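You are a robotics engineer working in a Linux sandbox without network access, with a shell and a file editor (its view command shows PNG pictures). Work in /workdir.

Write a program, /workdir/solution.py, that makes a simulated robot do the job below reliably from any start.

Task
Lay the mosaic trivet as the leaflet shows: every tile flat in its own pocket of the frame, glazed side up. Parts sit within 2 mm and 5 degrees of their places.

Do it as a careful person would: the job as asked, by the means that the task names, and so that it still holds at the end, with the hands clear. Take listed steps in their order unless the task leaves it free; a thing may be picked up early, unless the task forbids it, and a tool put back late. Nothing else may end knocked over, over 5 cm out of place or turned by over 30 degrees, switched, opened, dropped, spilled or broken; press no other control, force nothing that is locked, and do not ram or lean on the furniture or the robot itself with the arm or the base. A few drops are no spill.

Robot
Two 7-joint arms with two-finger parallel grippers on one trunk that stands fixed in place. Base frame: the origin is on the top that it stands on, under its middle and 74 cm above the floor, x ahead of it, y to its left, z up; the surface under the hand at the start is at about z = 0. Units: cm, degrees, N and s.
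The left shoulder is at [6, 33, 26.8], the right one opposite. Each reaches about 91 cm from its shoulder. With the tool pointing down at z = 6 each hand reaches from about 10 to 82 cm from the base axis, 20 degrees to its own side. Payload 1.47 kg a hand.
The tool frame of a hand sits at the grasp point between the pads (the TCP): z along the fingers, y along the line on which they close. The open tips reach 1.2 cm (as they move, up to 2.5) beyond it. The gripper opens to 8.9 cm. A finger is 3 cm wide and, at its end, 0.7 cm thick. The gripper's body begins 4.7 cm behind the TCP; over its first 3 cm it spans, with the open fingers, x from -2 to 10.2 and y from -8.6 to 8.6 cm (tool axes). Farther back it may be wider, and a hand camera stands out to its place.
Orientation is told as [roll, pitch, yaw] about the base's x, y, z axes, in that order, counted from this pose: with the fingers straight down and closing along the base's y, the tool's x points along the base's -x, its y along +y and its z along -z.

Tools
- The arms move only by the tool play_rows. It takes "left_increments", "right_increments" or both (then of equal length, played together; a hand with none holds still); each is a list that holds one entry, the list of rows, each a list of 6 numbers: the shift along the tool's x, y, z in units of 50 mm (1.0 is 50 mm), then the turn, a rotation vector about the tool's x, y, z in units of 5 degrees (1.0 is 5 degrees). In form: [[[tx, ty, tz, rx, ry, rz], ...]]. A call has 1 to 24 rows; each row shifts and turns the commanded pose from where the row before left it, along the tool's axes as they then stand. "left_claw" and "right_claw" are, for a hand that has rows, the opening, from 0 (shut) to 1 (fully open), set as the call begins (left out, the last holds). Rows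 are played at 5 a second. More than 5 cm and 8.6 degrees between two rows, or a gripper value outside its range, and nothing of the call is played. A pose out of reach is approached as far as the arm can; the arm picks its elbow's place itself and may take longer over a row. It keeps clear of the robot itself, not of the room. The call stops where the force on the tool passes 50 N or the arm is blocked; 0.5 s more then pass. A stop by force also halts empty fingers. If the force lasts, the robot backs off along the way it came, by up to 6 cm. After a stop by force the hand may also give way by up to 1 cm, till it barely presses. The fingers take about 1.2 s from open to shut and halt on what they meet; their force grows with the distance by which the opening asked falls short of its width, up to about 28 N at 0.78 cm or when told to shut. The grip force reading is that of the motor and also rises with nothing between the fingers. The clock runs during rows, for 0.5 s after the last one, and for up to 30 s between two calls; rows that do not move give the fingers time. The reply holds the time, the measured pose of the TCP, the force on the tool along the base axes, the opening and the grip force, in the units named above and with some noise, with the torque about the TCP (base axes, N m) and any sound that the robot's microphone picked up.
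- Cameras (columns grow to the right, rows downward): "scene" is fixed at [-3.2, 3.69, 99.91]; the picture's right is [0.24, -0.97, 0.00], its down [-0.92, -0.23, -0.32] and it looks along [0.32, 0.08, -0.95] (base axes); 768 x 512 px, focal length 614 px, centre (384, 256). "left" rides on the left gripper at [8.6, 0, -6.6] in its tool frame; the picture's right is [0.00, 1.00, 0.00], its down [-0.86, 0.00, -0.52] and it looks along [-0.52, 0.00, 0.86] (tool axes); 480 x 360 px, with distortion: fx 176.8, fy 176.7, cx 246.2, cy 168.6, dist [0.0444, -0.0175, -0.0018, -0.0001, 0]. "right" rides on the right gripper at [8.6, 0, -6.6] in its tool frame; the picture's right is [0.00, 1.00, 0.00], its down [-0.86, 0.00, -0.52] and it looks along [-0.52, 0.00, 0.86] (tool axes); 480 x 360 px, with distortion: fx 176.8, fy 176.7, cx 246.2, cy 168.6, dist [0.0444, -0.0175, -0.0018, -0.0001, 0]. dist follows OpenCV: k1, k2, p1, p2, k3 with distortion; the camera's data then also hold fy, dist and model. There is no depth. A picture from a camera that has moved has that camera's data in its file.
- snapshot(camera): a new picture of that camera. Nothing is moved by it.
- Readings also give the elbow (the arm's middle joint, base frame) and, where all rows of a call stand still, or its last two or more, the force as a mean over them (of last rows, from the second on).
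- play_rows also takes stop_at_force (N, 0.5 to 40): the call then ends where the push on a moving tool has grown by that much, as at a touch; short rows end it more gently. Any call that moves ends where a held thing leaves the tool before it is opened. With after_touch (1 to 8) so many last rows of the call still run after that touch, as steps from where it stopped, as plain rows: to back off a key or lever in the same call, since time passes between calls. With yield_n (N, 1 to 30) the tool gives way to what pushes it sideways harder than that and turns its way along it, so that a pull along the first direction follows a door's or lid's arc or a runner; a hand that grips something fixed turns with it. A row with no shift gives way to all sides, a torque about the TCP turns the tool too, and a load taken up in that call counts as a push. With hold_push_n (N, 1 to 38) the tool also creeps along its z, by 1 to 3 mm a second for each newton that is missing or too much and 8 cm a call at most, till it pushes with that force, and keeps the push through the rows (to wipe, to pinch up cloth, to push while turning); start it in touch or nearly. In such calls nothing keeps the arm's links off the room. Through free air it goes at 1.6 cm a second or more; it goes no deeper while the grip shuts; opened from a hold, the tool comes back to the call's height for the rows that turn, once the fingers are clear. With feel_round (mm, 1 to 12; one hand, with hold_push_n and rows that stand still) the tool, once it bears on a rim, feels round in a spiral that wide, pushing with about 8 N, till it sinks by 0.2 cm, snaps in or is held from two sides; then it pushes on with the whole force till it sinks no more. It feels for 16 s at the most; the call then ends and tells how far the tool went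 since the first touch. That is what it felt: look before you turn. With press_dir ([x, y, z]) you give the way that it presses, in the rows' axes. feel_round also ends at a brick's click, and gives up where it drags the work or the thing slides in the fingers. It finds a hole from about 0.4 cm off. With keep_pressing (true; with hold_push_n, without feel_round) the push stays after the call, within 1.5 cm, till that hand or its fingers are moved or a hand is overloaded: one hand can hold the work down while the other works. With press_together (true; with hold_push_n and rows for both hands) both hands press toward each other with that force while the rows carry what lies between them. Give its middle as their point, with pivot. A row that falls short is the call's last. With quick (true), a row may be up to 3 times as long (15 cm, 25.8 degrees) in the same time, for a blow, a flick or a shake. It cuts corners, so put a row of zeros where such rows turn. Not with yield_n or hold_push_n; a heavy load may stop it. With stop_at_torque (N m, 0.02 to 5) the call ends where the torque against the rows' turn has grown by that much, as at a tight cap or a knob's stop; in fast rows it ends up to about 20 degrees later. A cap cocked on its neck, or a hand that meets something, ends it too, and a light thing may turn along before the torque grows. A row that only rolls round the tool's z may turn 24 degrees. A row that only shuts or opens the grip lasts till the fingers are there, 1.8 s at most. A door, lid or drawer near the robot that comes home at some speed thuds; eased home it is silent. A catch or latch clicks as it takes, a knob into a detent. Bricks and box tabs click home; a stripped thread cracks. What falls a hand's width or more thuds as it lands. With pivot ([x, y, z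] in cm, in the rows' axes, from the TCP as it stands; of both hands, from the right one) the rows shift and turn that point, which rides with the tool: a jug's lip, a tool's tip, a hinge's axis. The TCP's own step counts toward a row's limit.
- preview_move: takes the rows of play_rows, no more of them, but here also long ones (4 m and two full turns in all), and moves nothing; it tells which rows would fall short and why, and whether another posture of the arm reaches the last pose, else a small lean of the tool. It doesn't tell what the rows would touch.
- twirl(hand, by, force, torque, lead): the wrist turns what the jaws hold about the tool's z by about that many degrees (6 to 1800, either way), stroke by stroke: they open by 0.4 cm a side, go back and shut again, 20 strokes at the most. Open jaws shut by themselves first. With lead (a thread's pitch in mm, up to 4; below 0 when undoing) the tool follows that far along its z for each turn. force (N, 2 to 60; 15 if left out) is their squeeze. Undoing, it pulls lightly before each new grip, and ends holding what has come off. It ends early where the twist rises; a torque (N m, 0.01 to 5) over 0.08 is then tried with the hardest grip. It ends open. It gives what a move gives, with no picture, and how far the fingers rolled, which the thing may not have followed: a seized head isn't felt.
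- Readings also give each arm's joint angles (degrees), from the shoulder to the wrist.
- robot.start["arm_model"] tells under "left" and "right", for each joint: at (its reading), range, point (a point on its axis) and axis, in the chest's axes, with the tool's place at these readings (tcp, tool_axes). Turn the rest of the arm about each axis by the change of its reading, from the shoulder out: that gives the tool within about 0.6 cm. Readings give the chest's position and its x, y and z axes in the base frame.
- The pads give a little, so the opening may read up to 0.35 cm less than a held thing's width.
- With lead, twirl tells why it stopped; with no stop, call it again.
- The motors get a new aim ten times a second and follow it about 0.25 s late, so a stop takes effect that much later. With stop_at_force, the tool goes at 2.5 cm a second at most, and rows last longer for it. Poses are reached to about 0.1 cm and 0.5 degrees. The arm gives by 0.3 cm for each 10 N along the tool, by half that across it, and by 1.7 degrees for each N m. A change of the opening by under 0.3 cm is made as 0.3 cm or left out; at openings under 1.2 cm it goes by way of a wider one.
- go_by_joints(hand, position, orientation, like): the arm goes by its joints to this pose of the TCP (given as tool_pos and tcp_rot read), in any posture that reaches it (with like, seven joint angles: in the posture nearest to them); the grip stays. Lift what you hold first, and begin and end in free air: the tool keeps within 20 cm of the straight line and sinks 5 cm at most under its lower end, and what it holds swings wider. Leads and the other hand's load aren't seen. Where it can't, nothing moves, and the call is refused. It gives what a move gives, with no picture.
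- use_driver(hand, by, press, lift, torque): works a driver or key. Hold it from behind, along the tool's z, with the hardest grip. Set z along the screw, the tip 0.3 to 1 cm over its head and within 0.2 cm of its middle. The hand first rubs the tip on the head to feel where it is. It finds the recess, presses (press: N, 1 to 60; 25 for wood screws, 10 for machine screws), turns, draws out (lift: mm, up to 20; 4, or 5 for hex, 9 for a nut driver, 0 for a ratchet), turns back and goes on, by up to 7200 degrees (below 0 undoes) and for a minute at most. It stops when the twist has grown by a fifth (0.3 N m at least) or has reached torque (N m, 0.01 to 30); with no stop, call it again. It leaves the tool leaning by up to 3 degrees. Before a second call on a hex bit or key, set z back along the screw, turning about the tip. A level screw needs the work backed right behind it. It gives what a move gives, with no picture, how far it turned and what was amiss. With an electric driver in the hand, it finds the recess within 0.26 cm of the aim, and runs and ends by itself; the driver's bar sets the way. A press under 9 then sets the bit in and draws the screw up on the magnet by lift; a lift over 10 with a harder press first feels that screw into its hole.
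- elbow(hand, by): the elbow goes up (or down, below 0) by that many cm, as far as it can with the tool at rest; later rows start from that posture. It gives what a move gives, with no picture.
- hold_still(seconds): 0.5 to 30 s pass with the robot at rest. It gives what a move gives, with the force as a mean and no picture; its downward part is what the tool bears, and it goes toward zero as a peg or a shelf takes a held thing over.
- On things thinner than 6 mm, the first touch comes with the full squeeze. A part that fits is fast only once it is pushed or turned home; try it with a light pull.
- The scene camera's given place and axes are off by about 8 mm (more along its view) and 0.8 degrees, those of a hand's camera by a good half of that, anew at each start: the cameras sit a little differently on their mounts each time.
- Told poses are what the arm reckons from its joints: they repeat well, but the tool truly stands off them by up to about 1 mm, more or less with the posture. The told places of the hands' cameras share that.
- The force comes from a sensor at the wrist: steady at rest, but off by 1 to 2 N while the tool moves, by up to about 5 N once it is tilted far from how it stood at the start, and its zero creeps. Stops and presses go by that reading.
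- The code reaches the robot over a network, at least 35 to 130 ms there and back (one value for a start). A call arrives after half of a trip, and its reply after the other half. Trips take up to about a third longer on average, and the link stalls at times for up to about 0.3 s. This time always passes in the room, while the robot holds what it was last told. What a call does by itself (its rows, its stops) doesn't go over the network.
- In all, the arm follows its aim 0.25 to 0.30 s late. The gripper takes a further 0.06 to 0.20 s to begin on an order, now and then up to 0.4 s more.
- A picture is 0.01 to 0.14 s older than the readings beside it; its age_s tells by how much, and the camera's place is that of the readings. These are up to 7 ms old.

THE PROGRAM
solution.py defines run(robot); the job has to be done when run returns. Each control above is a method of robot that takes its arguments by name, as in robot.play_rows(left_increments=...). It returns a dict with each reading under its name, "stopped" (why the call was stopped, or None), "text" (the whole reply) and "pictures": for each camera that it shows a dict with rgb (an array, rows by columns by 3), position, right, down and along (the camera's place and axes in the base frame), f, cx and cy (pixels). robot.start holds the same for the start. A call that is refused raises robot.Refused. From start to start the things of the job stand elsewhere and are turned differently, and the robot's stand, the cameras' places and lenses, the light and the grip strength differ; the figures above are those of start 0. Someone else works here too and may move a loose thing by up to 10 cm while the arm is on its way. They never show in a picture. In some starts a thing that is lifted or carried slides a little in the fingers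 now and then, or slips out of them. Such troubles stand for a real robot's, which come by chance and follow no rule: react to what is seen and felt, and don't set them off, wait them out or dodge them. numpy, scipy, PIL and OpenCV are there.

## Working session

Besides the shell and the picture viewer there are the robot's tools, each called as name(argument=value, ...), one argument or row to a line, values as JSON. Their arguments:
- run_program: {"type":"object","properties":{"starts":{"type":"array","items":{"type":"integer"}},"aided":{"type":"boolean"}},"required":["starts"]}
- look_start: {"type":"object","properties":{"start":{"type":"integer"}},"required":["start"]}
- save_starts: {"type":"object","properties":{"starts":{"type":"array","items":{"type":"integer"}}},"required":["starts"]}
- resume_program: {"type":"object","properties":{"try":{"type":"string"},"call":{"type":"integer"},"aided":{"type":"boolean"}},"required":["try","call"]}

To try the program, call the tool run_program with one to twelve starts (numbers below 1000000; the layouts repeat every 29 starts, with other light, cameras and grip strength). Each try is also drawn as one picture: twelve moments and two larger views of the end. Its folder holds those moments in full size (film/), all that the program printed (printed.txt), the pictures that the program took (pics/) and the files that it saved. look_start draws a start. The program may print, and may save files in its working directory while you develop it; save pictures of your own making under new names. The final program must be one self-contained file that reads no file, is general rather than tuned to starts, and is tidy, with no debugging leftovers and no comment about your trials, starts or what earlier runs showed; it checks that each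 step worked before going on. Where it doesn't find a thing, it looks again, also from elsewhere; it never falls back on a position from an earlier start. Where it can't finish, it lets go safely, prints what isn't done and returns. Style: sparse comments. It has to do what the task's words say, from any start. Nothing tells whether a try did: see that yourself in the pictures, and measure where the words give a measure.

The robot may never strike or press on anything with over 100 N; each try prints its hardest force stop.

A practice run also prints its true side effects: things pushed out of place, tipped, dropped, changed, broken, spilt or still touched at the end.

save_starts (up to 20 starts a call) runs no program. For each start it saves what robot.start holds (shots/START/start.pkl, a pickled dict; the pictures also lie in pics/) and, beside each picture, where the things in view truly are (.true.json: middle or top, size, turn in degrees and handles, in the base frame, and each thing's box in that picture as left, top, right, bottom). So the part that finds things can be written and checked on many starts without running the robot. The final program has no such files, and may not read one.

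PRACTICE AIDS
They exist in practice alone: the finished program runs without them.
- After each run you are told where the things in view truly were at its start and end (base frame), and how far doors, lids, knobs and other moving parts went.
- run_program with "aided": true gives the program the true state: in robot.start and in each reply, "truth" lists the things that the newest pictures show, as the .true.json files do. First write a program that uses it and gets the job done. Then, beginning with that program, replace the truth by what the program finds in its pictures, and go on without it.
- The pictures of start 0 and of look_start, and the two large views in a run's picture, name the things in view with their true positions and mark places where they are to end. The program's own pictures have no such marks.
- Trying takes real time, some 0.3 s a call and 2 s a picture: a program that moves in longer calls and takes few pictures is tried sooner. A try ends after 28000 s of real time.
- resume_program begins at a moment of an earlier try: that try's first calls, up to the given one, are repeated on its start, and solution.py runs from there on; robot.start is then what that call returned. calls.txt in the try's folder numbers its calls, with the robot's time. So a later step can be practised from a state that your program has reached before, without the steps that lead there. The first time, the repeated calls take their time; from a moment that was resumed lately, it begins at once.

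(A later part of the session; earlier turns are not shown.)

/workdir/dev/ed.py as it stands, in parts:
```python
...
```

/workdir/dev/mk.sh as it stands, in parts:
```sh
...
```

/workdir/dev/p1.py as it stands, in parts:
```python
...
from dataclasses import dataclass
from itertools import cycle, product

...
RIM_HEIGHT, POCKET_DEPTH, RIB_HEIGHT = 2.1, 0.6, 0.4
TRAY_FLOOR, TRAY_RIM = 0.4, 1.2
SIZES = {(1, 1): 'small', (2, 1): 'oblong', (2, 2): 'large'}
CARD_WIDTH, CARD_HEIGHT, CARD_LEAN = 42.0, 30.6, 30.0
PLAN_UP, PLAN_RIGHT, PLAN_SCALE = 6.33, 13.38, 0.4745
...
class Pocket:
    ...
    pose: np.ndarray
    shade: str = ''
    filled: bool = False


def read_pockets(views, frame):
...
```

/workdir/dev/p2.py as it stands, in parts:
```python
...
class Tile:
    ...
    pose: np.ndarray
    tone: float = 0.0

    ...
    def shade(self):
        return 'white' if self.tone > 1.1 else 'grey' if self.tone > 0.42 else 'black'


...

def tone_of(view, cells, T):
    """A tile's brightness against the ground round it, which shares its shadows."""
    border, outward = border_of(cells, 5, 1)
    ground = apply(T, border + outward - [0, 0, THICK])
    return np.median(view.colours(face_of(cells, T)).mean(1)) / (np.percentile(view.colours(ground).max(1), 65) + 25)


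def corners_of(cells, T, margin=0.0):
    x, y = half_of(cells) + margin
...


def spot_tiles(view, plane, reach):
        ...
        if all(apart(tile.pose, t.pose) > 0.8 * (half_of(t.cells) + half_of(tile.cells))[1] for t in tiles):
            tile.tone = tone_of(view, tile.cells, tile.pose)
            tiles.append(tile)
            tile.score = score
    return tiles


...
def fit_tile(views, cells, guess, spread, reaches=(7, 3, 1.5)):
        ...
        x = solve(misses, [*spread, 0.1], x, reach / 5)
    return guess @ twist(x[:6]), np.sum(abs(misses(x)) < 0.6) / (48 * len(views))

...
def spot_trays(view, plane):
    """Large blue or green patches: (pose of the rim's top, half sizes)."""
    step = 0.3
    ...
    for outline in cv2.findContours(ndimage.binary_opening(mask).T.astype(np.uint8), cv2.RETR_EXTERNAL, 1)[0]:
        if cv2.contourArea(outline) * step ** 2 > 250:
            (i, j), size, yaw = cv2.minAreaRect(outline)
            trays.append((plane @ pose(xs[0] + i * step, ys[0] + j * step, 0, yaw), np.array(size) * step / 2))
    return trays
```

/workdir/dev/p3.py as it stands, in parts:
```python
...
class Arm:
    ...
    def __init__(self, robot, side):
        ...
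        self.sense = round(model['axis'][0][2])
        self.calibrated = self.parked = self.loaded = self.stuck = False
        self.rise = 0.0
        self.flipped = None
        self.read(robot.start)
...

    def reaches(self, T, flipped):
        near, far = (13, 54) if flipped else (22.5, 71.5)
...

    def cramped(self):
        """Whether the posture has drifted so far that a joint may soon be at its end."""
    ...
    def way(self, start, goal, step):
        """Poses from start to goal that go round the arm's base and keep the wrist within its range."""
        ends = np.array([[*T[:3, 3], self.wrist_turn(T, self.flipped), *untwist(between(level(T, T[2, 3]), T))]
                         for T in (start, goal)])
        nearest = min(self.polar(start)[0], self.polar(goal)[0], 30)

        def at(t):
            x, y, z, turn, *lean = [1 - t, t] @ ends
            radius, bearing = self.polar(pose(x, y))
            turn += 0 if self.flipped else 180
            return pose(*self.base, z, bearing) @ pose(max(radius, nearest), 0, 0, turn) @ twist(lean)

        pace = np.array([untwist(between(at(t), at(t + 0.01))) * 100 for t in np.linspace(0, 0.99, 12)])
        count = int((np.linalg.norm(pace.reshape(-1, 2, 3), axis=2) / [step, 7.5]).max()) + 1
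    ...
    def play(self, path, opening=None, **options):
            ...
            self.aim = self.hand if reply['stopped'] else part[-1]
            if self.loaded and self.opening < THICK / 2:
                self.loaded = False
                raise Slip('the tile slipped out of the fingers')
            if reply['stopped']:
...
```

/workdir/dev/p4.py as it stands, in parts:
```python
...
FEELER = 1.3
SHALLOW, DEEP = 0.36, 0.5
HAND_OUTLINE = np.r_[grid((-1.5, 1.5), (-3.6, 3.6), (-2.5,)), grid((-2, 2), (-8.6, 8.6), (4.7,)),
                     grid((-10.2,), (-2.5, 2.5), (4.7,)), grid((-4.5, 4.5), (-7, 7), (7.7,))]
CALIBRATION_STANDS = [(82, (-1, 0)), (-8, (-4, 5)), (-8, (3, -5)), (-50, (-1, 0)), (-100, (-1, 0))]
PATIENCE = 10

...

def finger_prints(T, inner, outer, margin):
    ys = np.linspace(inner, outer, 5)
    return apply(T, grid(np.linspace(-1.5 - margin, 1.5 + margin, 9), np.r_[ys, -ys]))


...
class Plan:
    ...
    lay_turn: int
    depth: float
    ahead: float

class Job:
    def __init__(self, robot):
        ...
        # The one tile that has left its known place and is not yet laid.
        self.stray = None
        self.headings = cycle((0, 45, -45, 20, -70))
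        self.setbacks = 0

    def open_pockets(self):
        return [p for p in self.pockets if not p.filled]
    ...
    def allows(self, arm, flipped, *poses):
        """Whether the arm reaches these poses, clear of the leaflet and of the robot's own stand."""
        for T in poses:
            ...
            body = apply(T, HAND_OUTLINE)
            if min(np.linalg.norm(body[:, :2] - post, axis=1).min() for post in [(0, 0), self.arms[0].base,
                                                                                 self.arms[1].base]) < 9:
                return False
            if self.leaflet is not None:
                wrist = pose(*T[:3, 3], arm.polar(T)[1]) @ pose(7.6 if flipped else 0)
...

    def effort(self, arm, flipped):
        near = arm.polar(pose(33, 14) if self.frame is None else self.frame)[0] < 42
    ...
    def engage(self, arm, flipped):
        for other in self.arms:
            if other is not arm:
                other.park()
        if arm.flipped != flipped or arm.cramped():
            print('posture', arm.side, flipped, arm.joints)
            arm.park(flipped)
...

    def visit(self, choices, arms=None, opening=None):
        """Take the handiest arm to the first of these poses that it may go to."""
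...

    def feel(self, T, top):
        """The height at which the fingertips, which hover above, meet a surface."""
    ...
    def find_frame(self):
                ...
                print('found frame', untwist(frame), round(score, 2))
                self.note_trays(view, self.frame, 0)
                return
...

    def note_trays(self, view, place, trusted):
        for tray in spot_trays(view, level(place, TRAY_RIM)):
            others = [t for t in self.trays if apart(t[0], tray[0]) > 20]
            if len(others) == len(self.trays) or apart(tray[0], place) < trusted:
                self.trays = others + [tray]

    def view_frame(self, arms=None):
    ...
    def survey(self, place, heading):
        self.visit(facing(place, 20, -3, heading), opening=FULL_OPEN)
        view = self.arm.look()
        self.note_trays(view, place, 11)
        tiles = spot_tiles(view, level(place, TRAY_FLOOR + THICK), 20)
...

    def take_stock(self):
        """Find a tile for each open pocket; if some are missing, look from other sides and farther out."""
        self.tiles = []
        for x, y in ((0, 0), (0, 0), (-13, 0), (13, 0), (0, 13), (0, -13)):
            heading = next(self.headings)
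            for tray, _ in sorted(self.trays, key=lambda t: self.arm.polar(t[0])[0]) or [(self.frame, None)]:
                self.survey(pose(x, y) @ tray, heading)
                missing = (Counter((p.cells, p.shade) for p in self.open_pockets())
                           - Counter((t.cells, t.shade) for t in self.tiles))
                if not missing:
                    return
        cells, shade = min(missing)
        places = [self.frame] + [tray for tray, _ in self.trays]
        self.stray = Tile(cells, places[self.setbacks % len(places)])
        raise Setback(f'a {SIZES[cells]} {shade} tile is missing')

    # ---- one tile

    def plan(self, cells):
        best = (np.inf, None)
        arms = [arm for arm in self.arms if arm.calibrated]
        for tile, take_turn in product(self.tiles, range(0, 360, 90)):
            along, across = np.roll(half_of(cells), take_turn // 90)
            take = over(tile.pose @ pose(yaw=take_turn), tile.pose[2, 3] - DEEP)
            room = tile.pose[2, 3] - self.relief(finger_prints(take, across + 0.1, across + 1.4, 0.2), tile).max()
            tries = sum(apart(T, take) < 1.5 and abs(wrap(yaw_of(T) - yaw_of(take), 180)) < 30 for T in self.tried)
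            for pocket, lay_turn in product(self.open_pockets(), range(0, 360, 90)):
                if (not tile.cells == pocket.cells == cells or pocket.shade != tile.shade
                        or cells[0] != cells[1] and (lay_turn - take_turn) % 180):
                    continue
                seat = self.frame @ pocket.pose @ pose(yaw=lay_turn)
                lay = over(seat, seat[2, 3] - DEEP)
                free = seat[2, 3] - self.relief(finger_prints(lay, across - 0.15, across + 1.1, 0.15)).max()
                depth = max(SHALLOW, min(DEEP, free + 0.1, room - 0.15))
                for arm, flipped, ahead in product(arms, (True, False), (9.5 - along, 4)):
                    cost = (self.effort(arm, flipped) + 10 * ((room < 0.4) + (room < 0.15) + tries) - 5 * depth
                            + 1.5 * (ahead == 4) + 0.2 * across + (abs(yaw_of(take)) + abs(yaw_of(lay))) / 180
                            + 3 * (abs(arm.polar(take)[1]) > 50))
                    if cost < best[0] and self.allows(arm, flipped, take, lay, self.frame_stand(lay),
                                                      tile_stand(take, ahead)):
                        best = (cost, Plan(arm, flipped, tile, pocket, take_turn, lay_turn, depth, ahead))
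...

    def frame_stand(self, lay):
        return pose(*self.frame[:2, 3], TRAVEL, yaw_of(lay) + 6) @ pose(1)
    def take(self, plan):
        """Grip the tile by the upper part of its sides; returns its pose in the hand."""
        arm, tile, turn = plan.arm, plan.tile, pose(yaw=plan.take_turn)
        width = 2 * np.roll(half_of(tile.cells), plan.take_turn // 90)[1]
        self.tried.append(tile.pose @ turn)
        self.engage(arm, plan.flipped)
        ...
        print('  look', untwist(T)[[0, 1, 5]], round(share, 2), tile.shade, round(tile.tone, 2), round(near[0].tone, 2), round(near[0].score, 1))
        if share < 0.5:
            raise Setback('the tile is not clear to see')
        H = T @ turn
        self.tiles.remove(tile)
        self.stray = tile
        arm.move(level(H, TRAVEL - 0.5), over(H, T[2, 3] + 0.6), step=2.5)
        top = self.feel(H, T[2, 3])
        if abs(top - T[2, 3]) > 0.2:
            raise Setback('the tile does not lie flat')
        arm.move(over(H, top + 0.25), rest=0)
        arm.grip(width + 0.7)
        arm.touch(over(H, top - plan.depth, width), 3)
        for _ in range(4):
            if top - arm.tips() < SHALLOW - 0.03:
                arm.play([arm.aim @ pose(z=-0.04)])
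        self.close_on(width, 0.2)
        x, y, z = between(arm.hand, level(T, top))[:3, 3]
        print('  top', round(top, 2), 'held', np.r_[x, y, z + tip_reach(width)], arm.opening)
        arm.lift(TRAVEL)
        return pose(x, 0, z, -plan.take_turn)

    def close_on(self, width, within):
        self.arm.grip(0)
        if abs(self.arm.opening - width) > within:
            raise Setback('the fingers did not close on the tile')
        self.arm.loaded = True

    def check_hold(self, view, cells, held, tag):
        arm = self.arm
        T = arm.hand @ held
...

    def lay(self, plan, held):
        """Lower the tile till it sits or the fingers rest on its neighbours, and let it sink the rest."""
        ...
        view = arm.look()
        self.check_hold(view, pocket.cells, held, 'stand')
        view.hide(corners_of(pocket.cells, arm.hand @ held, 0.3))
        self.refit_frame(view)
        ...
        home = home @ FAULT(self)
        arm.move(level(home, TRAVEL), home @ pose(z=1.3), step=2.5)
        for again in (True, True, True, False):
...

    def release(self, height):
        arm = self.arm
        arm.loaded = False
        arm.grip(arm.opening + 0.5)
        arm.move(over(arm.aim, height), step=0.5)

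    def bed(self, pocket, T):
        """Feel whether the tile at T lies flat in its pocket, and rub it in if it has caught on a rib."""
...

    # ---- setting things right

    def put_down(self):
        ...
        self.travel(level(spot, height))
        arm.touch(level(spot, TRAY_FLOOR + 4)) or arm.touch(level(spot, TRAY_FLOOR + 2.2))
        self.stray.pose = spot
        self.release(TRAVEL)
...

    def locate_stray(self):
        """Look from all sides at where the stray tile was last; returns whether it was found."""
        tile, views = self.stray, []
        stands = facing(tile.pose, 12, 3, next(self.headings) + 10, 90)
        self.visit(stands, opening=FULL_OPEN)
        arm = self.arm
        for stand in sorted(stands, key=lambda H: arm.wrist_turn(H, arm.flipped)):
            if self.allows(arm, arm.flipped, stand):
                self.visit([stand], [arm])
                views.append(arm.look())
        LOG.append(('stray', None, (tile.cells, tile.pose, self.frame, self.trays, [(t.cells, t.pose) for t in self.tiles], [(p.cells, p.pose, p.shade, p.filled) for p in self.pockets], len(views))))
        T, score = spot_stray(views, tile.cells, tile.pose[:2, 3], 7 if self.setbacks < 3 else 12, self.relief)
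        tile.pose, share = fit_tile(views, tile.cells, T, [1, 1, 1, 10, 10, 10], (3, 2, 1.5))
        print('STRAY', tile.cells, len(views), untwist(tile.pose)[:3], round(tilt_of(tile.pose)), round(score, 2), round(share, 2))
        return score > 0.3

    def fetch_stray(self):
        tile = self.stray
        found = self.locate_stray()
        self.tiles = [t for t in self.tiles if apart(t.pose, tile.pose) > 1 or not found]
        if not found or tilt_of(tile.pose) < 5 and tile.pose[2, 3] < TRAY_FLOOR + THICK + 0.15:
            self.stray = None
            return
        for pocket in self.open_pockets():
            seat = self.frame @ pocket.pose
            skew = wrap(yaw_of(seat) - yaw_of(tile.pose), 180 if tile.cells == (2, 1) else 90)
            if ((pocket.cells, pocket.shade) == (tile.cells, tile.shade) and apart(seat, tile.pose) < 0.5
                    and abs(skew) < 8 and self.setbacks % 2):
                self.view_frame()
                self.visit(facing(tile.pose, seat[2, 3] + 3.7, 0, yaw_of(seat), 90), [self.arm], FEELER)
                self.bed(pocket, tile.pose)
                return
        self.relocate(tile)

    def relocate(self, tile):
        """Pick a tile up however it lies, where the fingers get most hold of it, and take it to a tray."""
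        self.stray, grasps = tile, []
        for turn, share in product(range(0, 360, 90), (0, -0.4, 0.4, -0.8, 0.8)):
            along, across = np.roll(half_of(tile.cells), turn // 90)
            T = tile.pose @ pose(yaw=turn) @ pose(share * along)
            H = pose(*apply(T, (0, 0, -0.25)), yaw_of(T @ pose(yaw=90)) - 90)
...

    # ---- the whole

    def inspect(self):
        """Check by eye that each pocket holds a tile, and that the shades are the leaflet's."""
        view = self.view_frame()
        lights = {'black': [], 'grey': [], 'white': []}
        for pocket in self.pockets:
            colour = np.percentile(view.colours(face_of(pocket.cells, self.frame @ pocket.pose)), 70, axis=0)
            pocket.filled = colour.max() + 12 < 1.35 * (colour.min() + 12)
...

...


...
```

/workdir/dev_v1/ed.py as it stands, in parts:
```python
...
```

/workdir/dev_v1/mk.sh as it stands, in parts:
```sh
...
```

View /workdir/v/a.png

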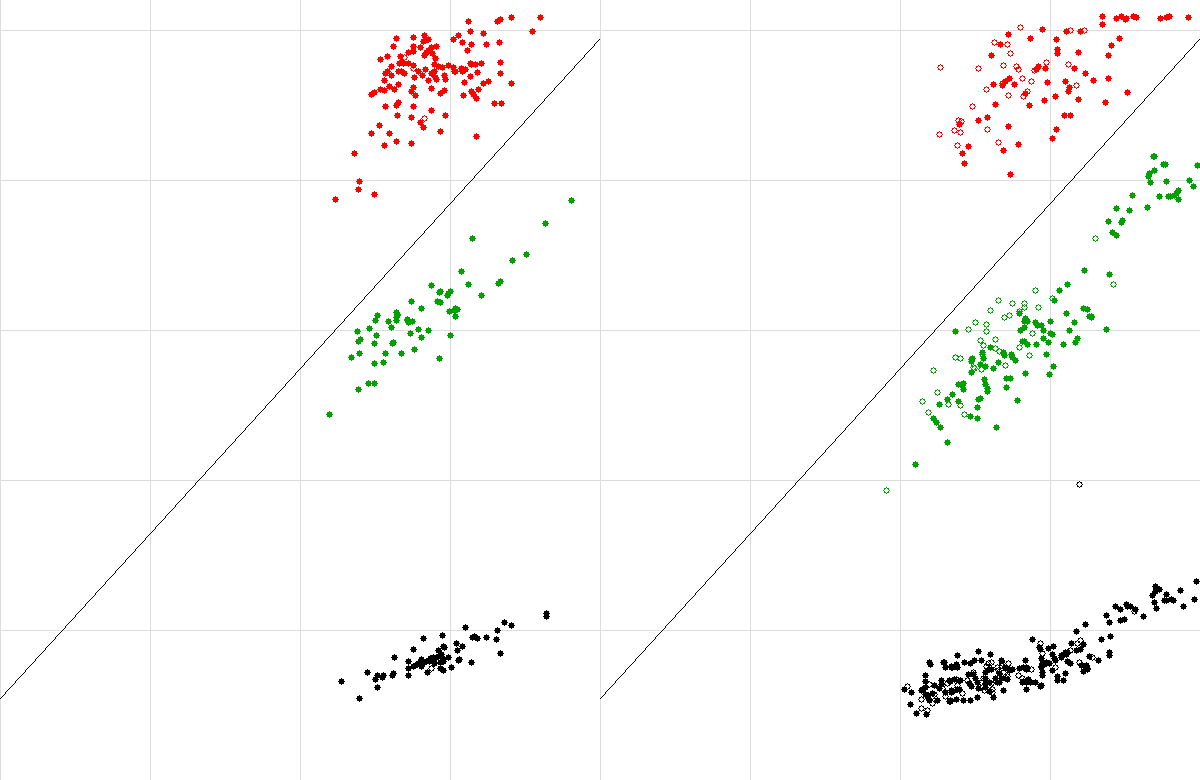

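```bash
cd /workdir && cat > /tmp/t.py <<'E'
import sys; sys.path.insert(0,'/workdir/dev')
from off import *
D=pickle.load(open('/tmp/tones.pkl','rb'))
for sh in ('black','grey','white'): print(sh,np.percentile([f.mean()/np.sqrt(255*g.max()) for t,s,f,g,_ in D if s==sh],[0,1,5,50,95,99,100]))
for run in ['018_start3','018_start21','018_start2','018_start28']:
    views,mounts,log=load(run)
    for side in (0,1):
      o=[]
      for v in views:
        if v.hand[2,3]>13:
            for T,h in spot_trays(v,pose(*v.hand[:2,3],TRAY_RIM)):
                if (T[1,3]>20)==side and (h.min()>12.6 or apart(T,v.hand)<8): o.append('z%d d%d: %.1f %.1f %.0f %.1f %.1f'%(v.hand[2,3]+.5,apart(T,v.hand),T[0,3],T[1,3],wrap(yaw_of(T),90),*h))
      print(run,' | '.join(o[:12]))
E
python /tmp/t.py; ls runs/018_start3/pics | head -30 | tr '\n' ' '
```

```text
black [0.134 0.146 0.158 0.201 0.274 0.293 0.489]
grey [0.62  0.647 0.702 0.798 0.91  0.939 0.96 ]
white [1.068 1.086 1.117 1.223 1.321 1.344 1.397]
018_start3 z24 d19: 34.4 -5.9 -6 13.3 13.3 | z15 d25: 34.4 -5.5 -7 13.3 13.3 | z15 d25: 34.3 -5.5 -7 13.3 13.3 | z20 d2: 34.2 -6.1 -6 13.3 13.2 | z24 d25: 34.3 -5.7 -7 13.4 13.4 | z20 d3: 34.5 -5.9 -6 13.3 13.3 | z24 d25: 34.3 -5.7 -7 13.3 13.3 | z20 d2: 34.6 -5.9 -6 13.3 13.3 | z24 d25: 34.3 -5.6 -7 13.4 13.3 | z20 d2: 32.5 -5.9 -6 13.5 11.5 | z24 d25: 34.4 -5.6 -7 13.3 13.3 | z20 d1: 30.3 -5.3 -7 13.5 9.1
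018_start3 z24 d32: 34.9 45.6 0 13.5 13.3 | z20 d2: 34.9 46.1 0 13.3 13.2 | z24 d27: 34.7 45.6 0 13.5 13.3 | z20 d3: 34.9 46.2 0 13.2 13.3 | z24 d27: 34.8 45.7 0 13.5 13.2 | z20 d3: 35.0 46.2 0 13.3 13.2 | z24 d27: 34.9 45.6 0 13.3 13.5 | z20 d2: 34.9 45.9 0 13.3 13.3 | z24 d27: 34.6 45.6 0 13.5 13.3 | z20 d3: 34.8 46.0 0 13.3 13.3 | z24 d27: 34.6 45.8 0 13.3 13.3 | z20 d3: 34.8 46.1 0 13.3 13.2
018_start21 z24 d29: 34.9 -15.5 0 13.2 13.2 | z15 d25: 34.7 -15.3 0 13.2 13.3 | z15 d25: 34.8 -15.4 0 13.3 13.0 | z20 d2: 34.7 -16.1 0 13.0 13.2 | z24 d25: 34.7 -15.6 0 13.3 13.3 | z20 d3: 34.9 -16.0 0 13.2 13.2 | z24 d25: 34.7 -15.6 0 13.3 13.0 | z20 d4: 34.9 -15.8 0 13.2 13.2 | z24 d25: 34.9 -15.6 0 13.3 13.2 | z20 d2: 34.8 -15.8 0 13.2 13.2
018_start21 z24 d23: 34.7 35.8 0 13.5 13.3 | z20 d3: 34.9 35.9 0 13.2 13.3 | z24 d27: 34.7 35.9 0 13.5 13.3 | z20 d3: 35.0 36.1 0 13.3 13.3 | z24 d27: 34.7 35.7 0 13.3 13.3 | z20 d3: 34.9 36.0 0 13.3 13.2 | z24 d27: 34.8 35.9 0 13.5 13.3 | z20 d2: 34.8 35.9 0 13.3 13.2
018_start2 z24 d18: 30.5 -5.5 4 13.3 13.4 | z15 d25: 30.4 -5.1 3 13.2 13.4 | z15 d25: 30.6 -5.3 3 13.3 13.5 | z20 d2: 30.5 -5.7 3 13.3 13.4 | z24 d25: 30.5 -5.4 3 13.3 13.4 | z24 d25: 30.3 -5.4 3 13.3 13.4 | z24 d25: 30.3 -5.3 3 13.3 13.4 | z20 d2: 30.6 -5.6 3 13.3 13.3 | z24 d25: 30.4 -5.3 3 13.3 13.4 | z20 d2: 30.4 -5.8 3 13.3 13.3 | z24 d25: 30.5 -5.3 3 13.4 13.4 | z24 d25: 30.4 -5.3 3 13.3 13.4
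018_start2 z24 d32: 29.7 45.5 0 13.5 13.3 | z14 d24: 29.8 44.8 0 12.8 13.3 | z20 d2: 29.7 46.0 0 13.3 13.2 | z24 d27: 29.7 45.7 0 13.3 13.3 | z14 d24: 29.8 45.3 0 13.3 13.2 | z24 d27: 29.6 45.7 0 13.3 13.2 | z24 d27: 29.6 45.6 0 13.5 13.3 | z20 d3: 29.8 46.0 0 13.3 13.3 | z24 d27: 29.6 45.7 0 13.3 13.3 | z20 d2: 29.8 45.8 0 13.2 13.3 | z24 d27: 29.6 45.7 0 13.2 13.3 | z24 d27: 29.7 45.7 0 13.3 13.3
018_start28 z24 d30: 34.9 -17.3 -7 13.4 13.4 | z15 d27: 35.0 -17.3 -6 13.5 13.3 | z15 d27: 35.1 -17.0 -6 13.5 13.4 | z20 d3: 34.9 -17.7 -6 13.4 13.4 | z24 d26: 35.1 -17.3 -6 13.5 13.5 | z20 d3: 34.9 -17.6 -6 13.4 13.4 | z24 d26: 35.2 -17.4 -6 13.5 13.4 | z20 d2: 35.0 -17.6 -6 13.4 13.4 | z24 d26: 35.1 -17.4 -6 13.6 13.4 | z20 d2: 35.1 -17.8 -6 13.4 13.4 | z24 d26: 35.1 -17.3 -6 13.5 13.4 | z24 d27: 34.9 -17.5 -6 13.5 13.4
018_start28 z24 d22: 34.8 35.5 0 13.2 13.3 | z20 d2: 34.8 36.0 0 13.2 13.2 | z24 d26: 34.7 35.8 0 13.3 13.3 | z20 d3: 34.9 35.9 0 13.2 13.2 | z24 d26: 34.8 35.5 0 13.3 13.3 | z20 d3: 35.0 35.9 0 13.2 13.3 | z24 d26: 34.7 35.7 0 13.3 13.2 | z20 d2: 34.9 35.9 0 13.2 13.2 | z24 d26: 34.6 35.5 0 13.3 13.3 | z24 d26: 34.8 35.5 0 13.3 13.3 | z20 d2: 35.0 36.0 0 13.3 13.2 | z24 d26: 34.7 35.6 0 13.3 13.3
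000_left.json 000_left.png 000_right.json 000_right.png 000_scene.json 000_scene.png 008_left.json 008_left.png 011_left.json 011_left.png 013_left.json 013_left.png 016_left.json 016_left.png 018_left.json 018_left.png 020_left.json 020_left.png 024_left.json 024_left.png 032_left.json 032_left.png 035_left.json 035_left.png 042_right.json 042_right.png 044_right.json 044_right.png 047_right.json 047_right.png 
```

```bash
cd /workdir && rm -rf dev_v2 && cp -r dev dev_v2 && cat > /tmp/e.py <<'E'
import sys; sys.path.insert(0,'/workdir/dev')
from ed import F
with F('p2') as f:
    f.rep("'white' if self.tone > 1.1 else 'grey' if self.tone > 0.42 else 'black'","'white' if self.tone > 1.01 else 'grey' if self.tone > 0.5 else 'black'")
    f.rep("""    ground = apply(T, border + outward - [0, 0, THICK])
    return np.median(view.colours(face_of(cells, T)).mean(1)) / (np.percentile(view.colours(ground).max(1), 65) + 25)
""","""    ground = np.percentile(view.colours(apply(T, border + outward - [0, 0, THICK])).max(1), 65)
    return np.median(view.colours(face_of(cells, T)).mean(1)) / np.sqrt(255 * ground + 1)
""")
    f.rep("np.sum(abs(misses(x)) < 0.6)","np.sum(abs(misses(x)) < 1)")
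    f.rep('"""Large blue or green patches: (pose of the rim\'s top, half sizes)."""','"""Large blue or green squares: (pose of the rim\'s top, half size)."""')
    f.cut("        if cv2.contourArea(outline)","    return trays","""        (i, j), size, yaw = cv2.minAreaRect(outline)
        if cv2.contourArea(outline) * step ** 2 > 400 and np.ptp(size) * step < 0.8:
            trays.append((plane @ pose(xs[0] + i * step, ys[0] + j * step, 0, yaw), np.mean(size) * step / 2))
""")
with F('p3') as f:
    f.rep("""        self.calibrated = self.parked = self.loaded = self.stuck = False
        self.rise = 0.0
""","""        self.calibrated = self.parked = self.stuck = False
        self.rise = self.held_width = 0.0
""")
    f.cut("    def reaches(self","    def cramped","""    @staticmethod
    def range_at(z, flipped):
        near, far = (16.3, 54) if flipped else (22.5, 71.5)
        return np.interp(z, (12, 17), (near, 25.5)), far - 0.45 * max(0, z - 7)

    def reaches(self, T, flipped):
        near, far = self.range_at(T[2, 3], flipped)
        return near < self.polar(T)[0] < far and abs(self.wrist_turn(T, flipped)) < 150

""")
    f.cut("        ends = np.array","        pace =","""        ends = np.array([[*T[:3, 3], self.wrist_turn(T, self.flipped),
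                          min(8, self.polar(T)[0] - self.range_at(T[2, 3], self.flipped)[0]),
                          *untwist(between(level(T, T[2, 3]), T))] for T in (start, goal)])

        def at(t):
            x, y, z, turn, spare, *lean = [1 - t, t] @ ends
            radius, bearing = self.polar(pose(x, y))
            radius = max(radius, self.range_at(z, self.flipped)[0] + spare)
            return pose(*self.base, z, bearing) @ pose(radius, 0, 0, turn + 180 * (not self.flipped)) @ twist(lean)

""")
    f.rep("""            if self.loaded and self.opening < THICK / 2:
                self.loaded = False
""","""            if self.held_width and (self.opening < self.held_width - 0.8 or 'left the tool' in reply['text']):
                self.held_width = 0.0
""")
with F('p4') as f:
    f.rep("SHALLOW, DEEP = 0.36, 0.5\n","GRIP_DEPTH = 0.72\n")
    f.rep("""def finger_prints(T, inner, outer, margin):
    ys = np.linspace(inner, outer, 5)
    return apply(T, grid(np.linspace(-1.5 - margin, 1.5 + margin, 9), np.r_[ys, -ys]))
""","""def finger_prints(H, width):
    \"\"\"The ground that the fingertips need on their way down to grip this width.\"\"\"
    ys = width / 2 + np.linspace(0.1, 1.4, 5)
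    return apply(H, grid(np.linspace(-1.7, 1.7, 9), np.r_[ys, -ys]))


def extent(cells, turn):
    \"\"\"A tile's length and width as a hand turned by a multiple of 90 degrees meets them.\"\"\"
    return 2 * np.roll(half_of(cells), turn // 90)
""")
    f.rep("    depth: float\n","")
    f.rep("""        self.stray = None
        self.headings""","""        self.stray = None
        self.mishaps = []
        self.headings""")
    f.rep("""            if min(np.linalg.norm(body[:, :2] - post, axis=1).min() for post in [(0, 0), self.arms[0].base,
                                                                                 self.arms[1].base]) < 9:
                return False
""","""            for other in self.arms:
                berth = 8.2 if other is arm else np.interp(T[2, 3], (9, 13), (9, 15.5))
                if np.linalg.norm(body[:, :2] - other.base, axis=1).min() < berth:
                    return False
""")
    f.rep("clear of the leaflet and of the robot's own stand","clear of the leaflet and of both arms' bases")
    f.rep("""    def effort(self""","""    def has_room(self, tile, T, turn):
        \"\"\"Whether the fingers would get down beside the tile if it lay at T.\"\"\"
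        prints = finger_prints(T @ pose(yaw=turn), extent(tile.cells, turn)[1])
        return self.relief(prints, tile).max() < T[2, 3] - 0.45

    def tries(self, H, within):
        return sum(apart(T, H) < within and abs(wrap(yaw_of(T) - yaw_of(H), 180)) < 30 for T in self.tried)

    def effort(self""")
    f.cut("    def visit(self","    def feel","""    def reach(self, choices, arms=None):
        \"\"\"Engage the handiest arm that may go to one of these poses; returns the first such pose's index.\"\"\"
        arms = arms or [arm for arm in self.arms if arm.calibrated] or self.arms
        ways = sorted(product(arms, (True, False)),
                      key=lambda way: self.effort(*way) + 3 * (way[0].polar(choices[0])[0] > 58))
        for (arm, flipped), (k, goal) in product(ways, enumerate(choices)):
            if self.allows(arm, flipped, goal):
                self.engage(arm, flipped)
                return k
        raise Setback('no arm reaches the place')

    def visit(self, choices, arms=None, opening=None):
        goal = choices[self.reach(choices, arms)]
        self.travel(goal, opening)
        return goal

""")
    f.rep("""            others = [t for t in self.trays if apart(t[0], tray[0]) > 20]
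            if len(others) == len(self.trays) or apart(tray[0], place) < trusted:
                self.trays = others + [tray]
""","""            known = max([half for T, half in self.trays if apart(T, tray[0]) <= 20], default=0)
            if tray[1] > known + (-0.5 if apart(tray[0], place) < 6 else 0.5):
                self.trays = [t for t in self.trays if apart(t[0], tray[0]) > 20] + [tray]
""")
    f.rep("def note_trays(self, view, place, trusted):\n",'def note_trays(self, view, place):\n        """Keep the best sight of each tray: a whole one, if possible from straight above."""\n')
    f.rep("self.note_trays(view, self.frame, 0)","self.note_trays(view, self.frame)")
    f.rep("self.note_trays(view, place, 11)","self.note_trays(view, place)")
    f.rep("self.visit(facing(place, 20, -3, heading), opening=FULL_OPEN)","self.visit(facing(place, 20, -3, heading)[:3] + facing(place, 20, 2.5, heading)\n                   + facing(place, 20, 10, heading), opening=FULL_OPEN)")
    f.cut("    def take_stock","    def frame_stand",'''    def take_stock(self):
        """Find a tile for each open pocket; if some are missing, look from other sides and farther out."""
        self.tiles = []
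        for x, y in [(0, 0), (0, 0)] + [(-13, 0), (13, 0), (0, 13), (0, -13)] * (self.setbacks > 3):
            heading = next(self.headings)
            trays = sorted((T for T, _ in self.trays), key=lambda T: self.arm.polar(T)[0])
            beside = [pose(y=side) @ self.frame for side in (26, -26)] * (len(trays) < 2)
            for place in trays + beside + self.mishaps[-1:]:
                self.survey(pose(x, y) @ place, heading)
                missing = (Counter((p.cells, p.shade) for p in self.open_pockets())
                           - Counter((t.cells, t.shade) for t in self.tiles))
                if not missing:
                    return
        cells, shade = min(missing)
        places = [self.frame] + trays + self.mishaps[-1:]
        self.stray = Tile(cells, places[next(self.searches) % len(places)])
        raise Setback(f'a {SIZES[cells]} {shade} tile is missing')

    # ---- one tile

    def plan(self, cells):
        best = (np.inf, None)
        arms = [arm for arm in self.arms if arm.calibrated]
        for tile, take_turn in product(self.tiles, range(0, 360, 90)):
            take = over(tile.pose @ pose(yaw=take_turn), tile.pose[2, 3] - GRIP_DEPTH)
            tries = self.tries(take, 1.5)
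            if tile.cells != cells or tries > 1 or not self.has_room(tile, tile.pose, take_turn):
                continue
            length, width = extent(cells, take_turn)
            for pocket, lay_turn in product(self.open_pockets(), range(0, 360, 90)):
                if (pocket.cells, pocket.shade, extent(cells, lay_turn)[1]) != (cells, tile.shade, width):
                    continue
                seat = self.frame @ pocket.pose @ pose(yaw=lay_turn)
                lay = over(seat, seat[2, 3] - GRIP_DEPTH)
                crowded = self.relief(finger_prints(lay, width - 0.5)).max()
                for arm, flipped, ahead in product(arms, (True, False), (9.5 - length / 2, 4)):
                    cost = (self.effort(arm, flipped) + 10 * tries + 1.2 * crowded + 1.5 * (ahead == 4) + 0.1 * width
                            + (abs(yaw_of(take)) + abs(yaw_of(lay))) / 180 + 3 * (abs(arm.polar(take)[1]) > 50))
                    if cost < best[0] and self.allows(arm, flipped, take, lay, self.frame_stand(lay),
                                                      tile_stand(take, ahead)):
                        best = (cost, Plan(arm, flipped, tile, pocket, take_turn, lay_turn, ahead))
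        return best[1]

''')
    f.rep("        self.setbacks = 0\n\n    def open","        self.searches = count()\n        self.setbacks = 0\n\n    def open")
    f.rep("Grip the tile by the upper part of its sides; returns its pose in the hand.","Look at the tile closely, feel its top and grip it; returns its pose in the hand.")
    f.rep("        width = 2 * np.roll(half_of(tile.cells), plan.take_turn // 90)[1]\n","        width = extent(tile.cells, plan.take_turn)[1]\n")
    f.cut("        if share < 0.5:","    def lay(",'''        self.tiles.remove(tile)
        self.stray = tile
        if share < 0.6:
            raise Setback('the tile is not clear to see')
        H = T @ turn
        self.travel(over(H, T[2, 3] + 0.6))
        top = self.feel(H, T[2, 3])
        if abs(top - T[2, 3]) > 0.2:
            raise Setback('the tile does not lie flat')
        arm.move(over(H, top + 0.25), rest=0)
        arm.grip(width + 0.7)
        if arm.touch(over(H, top - GRIP_DEPTH, width), 3) and arm.tips() > top - 0.45:
            raise Setback('the fingers do not get down beside the tile')
        self.close_on(width, 0.2)
        x, y, z = between(arm.hand, level(T, top))[:3, 3]
        print('  top', round(top, 2), 'held', np.r_[x, y, z + tip_reach(width)], arm.opening)
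        arm.lift(TRAVEL)
        return pose(x, 0, z, -plan.take_turn)

    def close_on(self, width, within):
        self.arm.grip(0)
        if abs(self.arm.opening - width) > within:
            raise Setback('the fingers did not close on the tile')
        self.arm.held_width = self.arm.opening

''')
    f.rep("        self.check_hold(view, pocket.cells, held, 'stand')\n","")
    f.cut("        arm.move(level(home, TRAVEL), home","    def release",'''        arm.move(level(home, TRAVEL), home @ pose(z=1.8), step=2.5)
        for again in (True, True, True, False):
            arm.touch(home @ pose(z=-0.2))
            x, y, z = between(home, arm.hand)[:3, 3]
            print('  peck', np.r_[x, y, z], arm.push)
            if z < RIB_HEIGHT - 0.1 or max(abs(x), abs(y)) < 0.05 or not again:
                break
            arm.move(home @ pose(z=z + 0.3))
        if arm.tips() - arm.rise > LAID_HEIGHT + 0.17:
            raise Setback('the tile does not go into its pocket')
        self.stray.pose = self.frame @ pocket.pose
        self.release(LAID_HEIGHT + 0.9)
        self.bed(pocket)

''')
    f.rep("        arm.loaded = False\n","        arm.held_width = 0.0\n")
    f.cut("    def bed(","    # ---- setting",'''    def bed(self, pocket):
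        """Feel whether the tile lies flat in its pocket; if it has caught on a rib, pinch it to the middle."""
        arm, seat = self.arm, pose(z=self.arm.rise) @ self.frame @ pocket.pose
        top = seat[2, 3]
        for turn in (0, 90, None):
            arm.grip(FEELER)
            proud = self.feel(pose(*seat[:3, 3], yaw_of(arm.aim)), top) - top
            print('  seated', round(proud, 2))
            arm.lift(TRAVEL)
            if proud < 0.12:
                pocket.filled, self.stray, self.setbacks = True, None, 0
                return
            if turn is None or proud > POCKET_DEPTH + 0.1:
                raise Setback('the tile does not lie flat in its pocket')
            print('PINCH', turn, round(proud, 2))
            width = extent(pocket.cells, turn)[1]
            stands = [over(H, top + 0.8, width) for H in facing(seat, 0, 0, wrap(yaw_of(seat) + turn, 180), 180)]
            arm.touch(over(self.visit(stands, [arm], width + 1.3), top + 0.08, width))
            arm.grip(width - 0.1)
            self.release(top + 0.9)

''')
    f.rep("arm.touch(level(spot, TRAY_FLOOR + 4)) or arm.touch(level(spot, TRAY_FLOOR + 2.2))\n","if not arm.touch(level(spot, TRAY_FLOOR + 4)):\n            arm.touch(level(spot, TRAY_FLOOR + 2.2))\n")
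    f.rep("arm.loaded","arm.held_width",0)
    f.cut("    def locate_stray","    # ---- the whole",'''    def locate_stray(self):
        """Look from all sides at where the stray tile was last; returns whether it was found."""
        tile, views = self.stray, []
        rings = [facing(tile.pose, 12, ahead, 10 + 25 * self.setbacks, 90) for ahead in (3, 8, -2)]
        self.reach(sum(rings, []))
        arm = self.arm
        for stands in sorted(zip(*rings), key=lambda stands: arm.wrist_turn(stands[0], arm.flipped)):
            if any(self.allows(arm, arm.flipped, stand) for stand in stands):
                self.visit(stands, [arm], FULL_OPEN)
                views.append(arm.look())
        LOG.append(('stray', None, (tile.cells, tile.pose, self.frame, self.trays, [(t.cells, t.pose) for t in self.tiles], [(p.cells, p.pose, p.shade, p.filled) for p in self.pockets], len(views))))
        T, score = spot_stray(views, tile.cells, tile.pose[:2, 3], 7 if tile.tone else 12, self.relief)
        T, share = fit_tile(views, tile.cells, T, [1, 1, 1, 10, 10, 10], (3, 2, 1.5))
        print('STRAY', tile.cells, len(views), untwist(T)[:3], round(tilt_of(T)), round(score, 2), round(share, 2))
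        if score < 0.3 or T[2, 3] < self.relief(T[None, :3, 3])[0] + THICK / 2:
            return False
        tile.pose = T
        return True

    def fetch_stray(self):
        """If the stray tile is propped up on something, get it to lie flat."""
        tile = self.stray
        found = self.locate_stray()
        self.mishaps.append(tile.pose)
        if not found or tilt_of(tile.pose) < 8 and tile.pose[2, 3] < TRAY_FLOOR + THICK + 0.2:
            return
        for pocket in self.open_pockets():
            seat = self.frame @ pocket.pose
            skew = wrap(yaw_of(seat) - yaw_of(tile.pose), 180 if tile.cells == (2, 1) else 90)
            if (tile.tone and (pocket.cells, pocket.shade) == (tile.cells, tile.shade) and self.setbacks % 2
                    and apart(seat, tile.pose) < 0.5 and abs(skew) < 8 and tile.pose[2, 3] < LAID_HEIGHT + 0.45):
                self.visit([over(H, LAID_HEIGHT + 1.1) for H in facing(seat, 0, 0, wrap(yaw_of(seat), 90), 90)],
                           opening=FEELER)
                return self.bed(pocket)
        self.free(tile)

    def free(self, tile):
        """Get a tile that cannot be laid from where it is to a better place."""
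        self.stray, self.tiles = tile, [t for t in self.tiles if t is not tile]
        hemmed = not any(self.has_room(tile, tile.pose, turn) for turn in (0, 90))
        if hemmed and tilt_of(tile.pose) < 8 and self.setbacks % 3 < 2:
            self.slide(tile)
        else:
            self.relocate(tile)
        raise Setback('a tile had to be moved first')

    def slide(self, tile):
        """Slide a tile under the fingertips, by the shortest open way, to where they can get round it."""
        T, ways = level(tile.pose, tile.pose[2, 3]), []
        outline = apply(T, border_of(tile.cells, 7, 1)[0])
        lengths = np.arange(0.5, 24, 0.5)
        for heading in range(0, 360, 2):
            shifts = np.outer(lengths, pose(yaw=heading)[:3, 0])
            ground = self.relief((outline + shifts[:, None]).reshape(-1, 3)).reshape(len(lengths), -1)
            rubs = np.cumsum((ground > T[2, 3] - THICK + 0.3).mean(1) ** 2)
            ways += zip(lengths + 60 * rubs, shifts)
        for _, shift in sorted(ways, key=lambda way: way[0]):
            if any(all(self.has_room(tile, pose(*(shift - back * unit(shift))) @ T, turn) for back in (0, 0.5))
                   for turn in (0, 90)):
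                break
        tips = grid(span(1.8, 0.3), span(1.5, 0.3))
        stands = sorted(facing(T, T[2, 3], 0, wrap(yaw_of(T), 15), 15), key=lambda H: sum(
            (self.relief(apply(H, tips) + share * shift) > T[2, 3] - 0.15).sum() for share in (0, 0.5, 1)))
        print('SLIDE', T[:3, 3], shift)
        H = self.visit([over(H, T[2, 3] + 0.6) for H in stands[:8]], opening=0.3)
        self.feel(H, T[2, 3])
        arm = self.arm
        arm.play([arm.aim] * 3 + arm.way(arm.aim, pose(*shift) @ arm.aim, 0.4), hold_push_n=5)
        arm.aim, tile.pose = arm.hand, pose(*shift) @ T
        arm.lift(TRAVEL)

    def relocate(self, tile):
        """Pick a tile up however it lies, where the fingers get most hold of it, and take it to a tray."""
        grasps = []
        for turn in range(0, 360, 90):
            length, width = extent(tile.cells, turn)
            for shift in span(length / 2 + 0.4, 0.2):
                T = tile.pose @ pose(yaw=turn) @ pose(shift)
                H = pose(*apply(T, (0, 0, -0.25)), yaw_of(T @ pose(yaw=90)) - 90)
                pads = np.clip([-1, 1], -length / 2 - shift, length / 2 - shift)
                edge = apply(T, grid(pads, (-width / 2, width / 2)))[:, 2].reshape(2, 2).max(0).min()
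                floors = [self.relief(finger_prints(H @ pose(x), width)).max() for x in (0, -0.3, 0.3)]
                cost = (np.clip(floors - edge, -0.7, 0).mean() + 0.3 * abs(shift) / length + 0.5 * abs(T[2, 1])
                        + 0.3 * self.tries(H, 0.3) + abs(yaw_of(H)) / 2000)
                grasps.append((cost, over(H, max(floors[0] - 0.2, edge - 1.2, H[2, 3] - 0.6), width), width))
        grasps.sort(key=lambda grasp: grasp[0])
        ways = list(product([arm for arm in self.arms if arm.calibrated], (True, False)))
        cost, H, width = next((g for g in grasps if any(self.allows(*way, g[1]) for way in ways)), grasps[0])
        print('RELOCATE', round(cost, 2), untwist(H), width)
        self.tried.append(H)
        self.reach([H])
        self.travel(over(H, corners_of(tile.cells, tile.pose)[:, 2].max() + 0.4), width + 0.9)
        self.arm.touch(H, 2)
        self.close_on(width, 0.5)
        self.arm.lift(TRAVEL + 1)
        self.put_down()

''')
    f.cut("    def inspect(",None,'''    def inspect(self):
        """Check by eye which laid tiles are still in their pockets; returns whether their shades are right."""
        view, lights = self.view_frame(), []
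        for pocket in self.pockets:
            colour = np.percentile(view.colours(face_of(pocket.cells, self.frame @ pocket.pose)), 70, axis=0) + 12
            pocket.filled = pocket.filled and colour.max() < 1.35 * colour.min()
            if pocket.filled:
                lights.append((colour.mean(), SHADES.index(pocket.shade)))
        return (np.diff([shade for _, shade in sorted(lights)]) >= 0).all()

    def work(self):
        """Go on with the job from whatever state it is in."""
        self.let_go()
        self.find_frame()
        for arm in self.arms:
            if not arm.calibrated and (self.setbacks < 4 or not self.pockets):
                self.calibrate(arm)
            if self.leaflet is None:
                self.study_leaflet()
        if any(pocket.filled for pocket in self.pockets):
            self.inspect()
        if self.stray and self.setbacks % 5:
            self.fetch_stray()
        self.stray = None
        if self.open_pockets():
            self.take_stock()
        while self.open_pockets():
            cells = min(p.cells for p in self.open_pockets())
            plan = self.plan(cells)
            if plan is None:
                shades = [p.shade for p in self.open_pockets() if p.cells == cells]
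                self.free(next(t for t in self.tiles if t.cells == cells and t.shade in shades))
            print('PLAN', plan.arm.side, plan.flipped, plan.tile.cells, plan.tile.shade, plan.tile.pose[:2, 3], plan.pocket.pose[:2, 3], plan.take_turn, plan.lay_turn, plan.ahead)
            self.lay(plan, self.take(plan))
        if not self.inspect() or self.open_pockets():
            raise Setback('the mosaic does not look like the leaflet')


def run(robot):
    job = Job(robot)
    while job.setbacks < PATIENCE:
        try:
            job.work()
            report = 'The mosaic is laid.'
            break
        except (Setback, robot.Refused) as trouble:
            print(f'Setback: {trouble}')
            left = ', '.join(f'{SIZES[p.cells]} {p.shade}' for p in job.open_pockets()) if job.pockets else 'all'
            report = f'Not done: {trouble}. Tiles still to lay: {left or "none"}.'
            job.setbacks += 1
            if isinstance(trouble, Slip):
                job.stray.pose = job.arm.hand
    for step in [job.let_go] + [arm.park for arm in job.arms]:
        with suppress(Setback, robot.Refused):
            step()
    print(report)
''')
    f.rep("PATIENCE = 10","PATIENCE = 14")
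with F('p1') as f:
    f.rep("import cycle, product","import count, cycle, product")
    f.rep("TRAY_FLOOR, TRAY_RIM","LAID_HEIGHT = RIM_HEIGHT - POCKET_DEPTH + THICK\nTRAY_FLOOR, TRAY_RIM")
    f.rep("CARD_WIDTH, CARD_HEIGHT, CARD_LEAN =","SHADES = ('black', 'grey', 'white')\nCARD_WIDTH, CARD_HEIGHT, CARD_LEAN =")
E
python /tmp/e.py && grep -n "count" dev/p[1-4].py | grep -v Counter
```

```text
dev/p1.py:5:from itertools import count, cycle, product
dev/p2.py:15:def border_of(cells, count, share):
dev/p2.py:17:    outward = np.repeat(SIDES, count, 0)
dev/p2.py:18:    along = np.cross([0, 0, 1], outward) * np.tile(np.linspace(-share, share, count), 4)[:, None]
dev/p2.py:102:    random, count = np.random.default_rng(0), 400000
dev/p2.py:127:    guesses = random.uniform(-1, 1, (count, 6)) * [reach, reach, 0, 1, 1, 90]
dev/p2.py:128:    guesses[:, 3:5] *= random.choice([0, 15, 30, 60], (count, 1))
dev/p3.py:69:        count = int((np.linalg.norm(pace.reshape(-1, 2, 3), axis=2) / [step, 7.5]).max()) + 1
dev/p3.py:70:        return [at((k + 1) / count) for k in range(count)]
dev/p4.py:60:        self.searches = count()
```

```bash
cd /workdir && cat > /tmp/e.py <<'E'
import sys; sys.path.insert(0,'/workdir/dev')
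from ed import F
with F('p1') as f:
    f.rep("import count, cycle, product","import cycle, product")
with F('p2') as f:
    f.cut("    tone: float = 0.0","def border_of","    shade: str = ''\n\n\n")
    f.cut("def tone_of","def corners_of",'''def shade_of(view, cells, T):
    """Judge a tile's brightness against the ground round it, which shares its shadows."""
    border, outward = border_of(cells, 5, 1)
    ground = np.percentile(view.colours(apply(T, border + outward - [0, 0, THICK])).max(1), 65)
    tone = np.median(view.colours(face_of(cells, T)).mean(1)) / np.sqrt(255 * ground + 1)
    shade_of.tone = tone
    return SHADES[np.digitize(tone, (0.5, 1.01))]


''')
    f.rep("            tile.tone = tone_of(view, tile.cells, tile.pose)\n","            tile.shade = shade_of(view, tile.cells, tile.pose)\n")
    f.rep("            tile.score = score\n","            tile.score, tile.tone = score, shade_of.tone\n")
with F('p4') as f:
    f.rep("        self.searches = count()\n        self.setbacks = 0\n","        self.setbacks = self.searches = 0\n")
    f.rep("        self.stray = Tile(cells, places[next(self.searches) % len(places)])\n","        self.stray = Tile(cells, places[self.searches % len(places)], shade)\n        self.searches += 1\n")
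    f.rep("7 if tile.tone else 12","7 if self.setbacks < 2 else 12")
    f.rep("if (tile.tone and (pocket","if ((pocket")
E
python /tmp/e.py && bash dev/mk.sh
```

```text
(no output)
```

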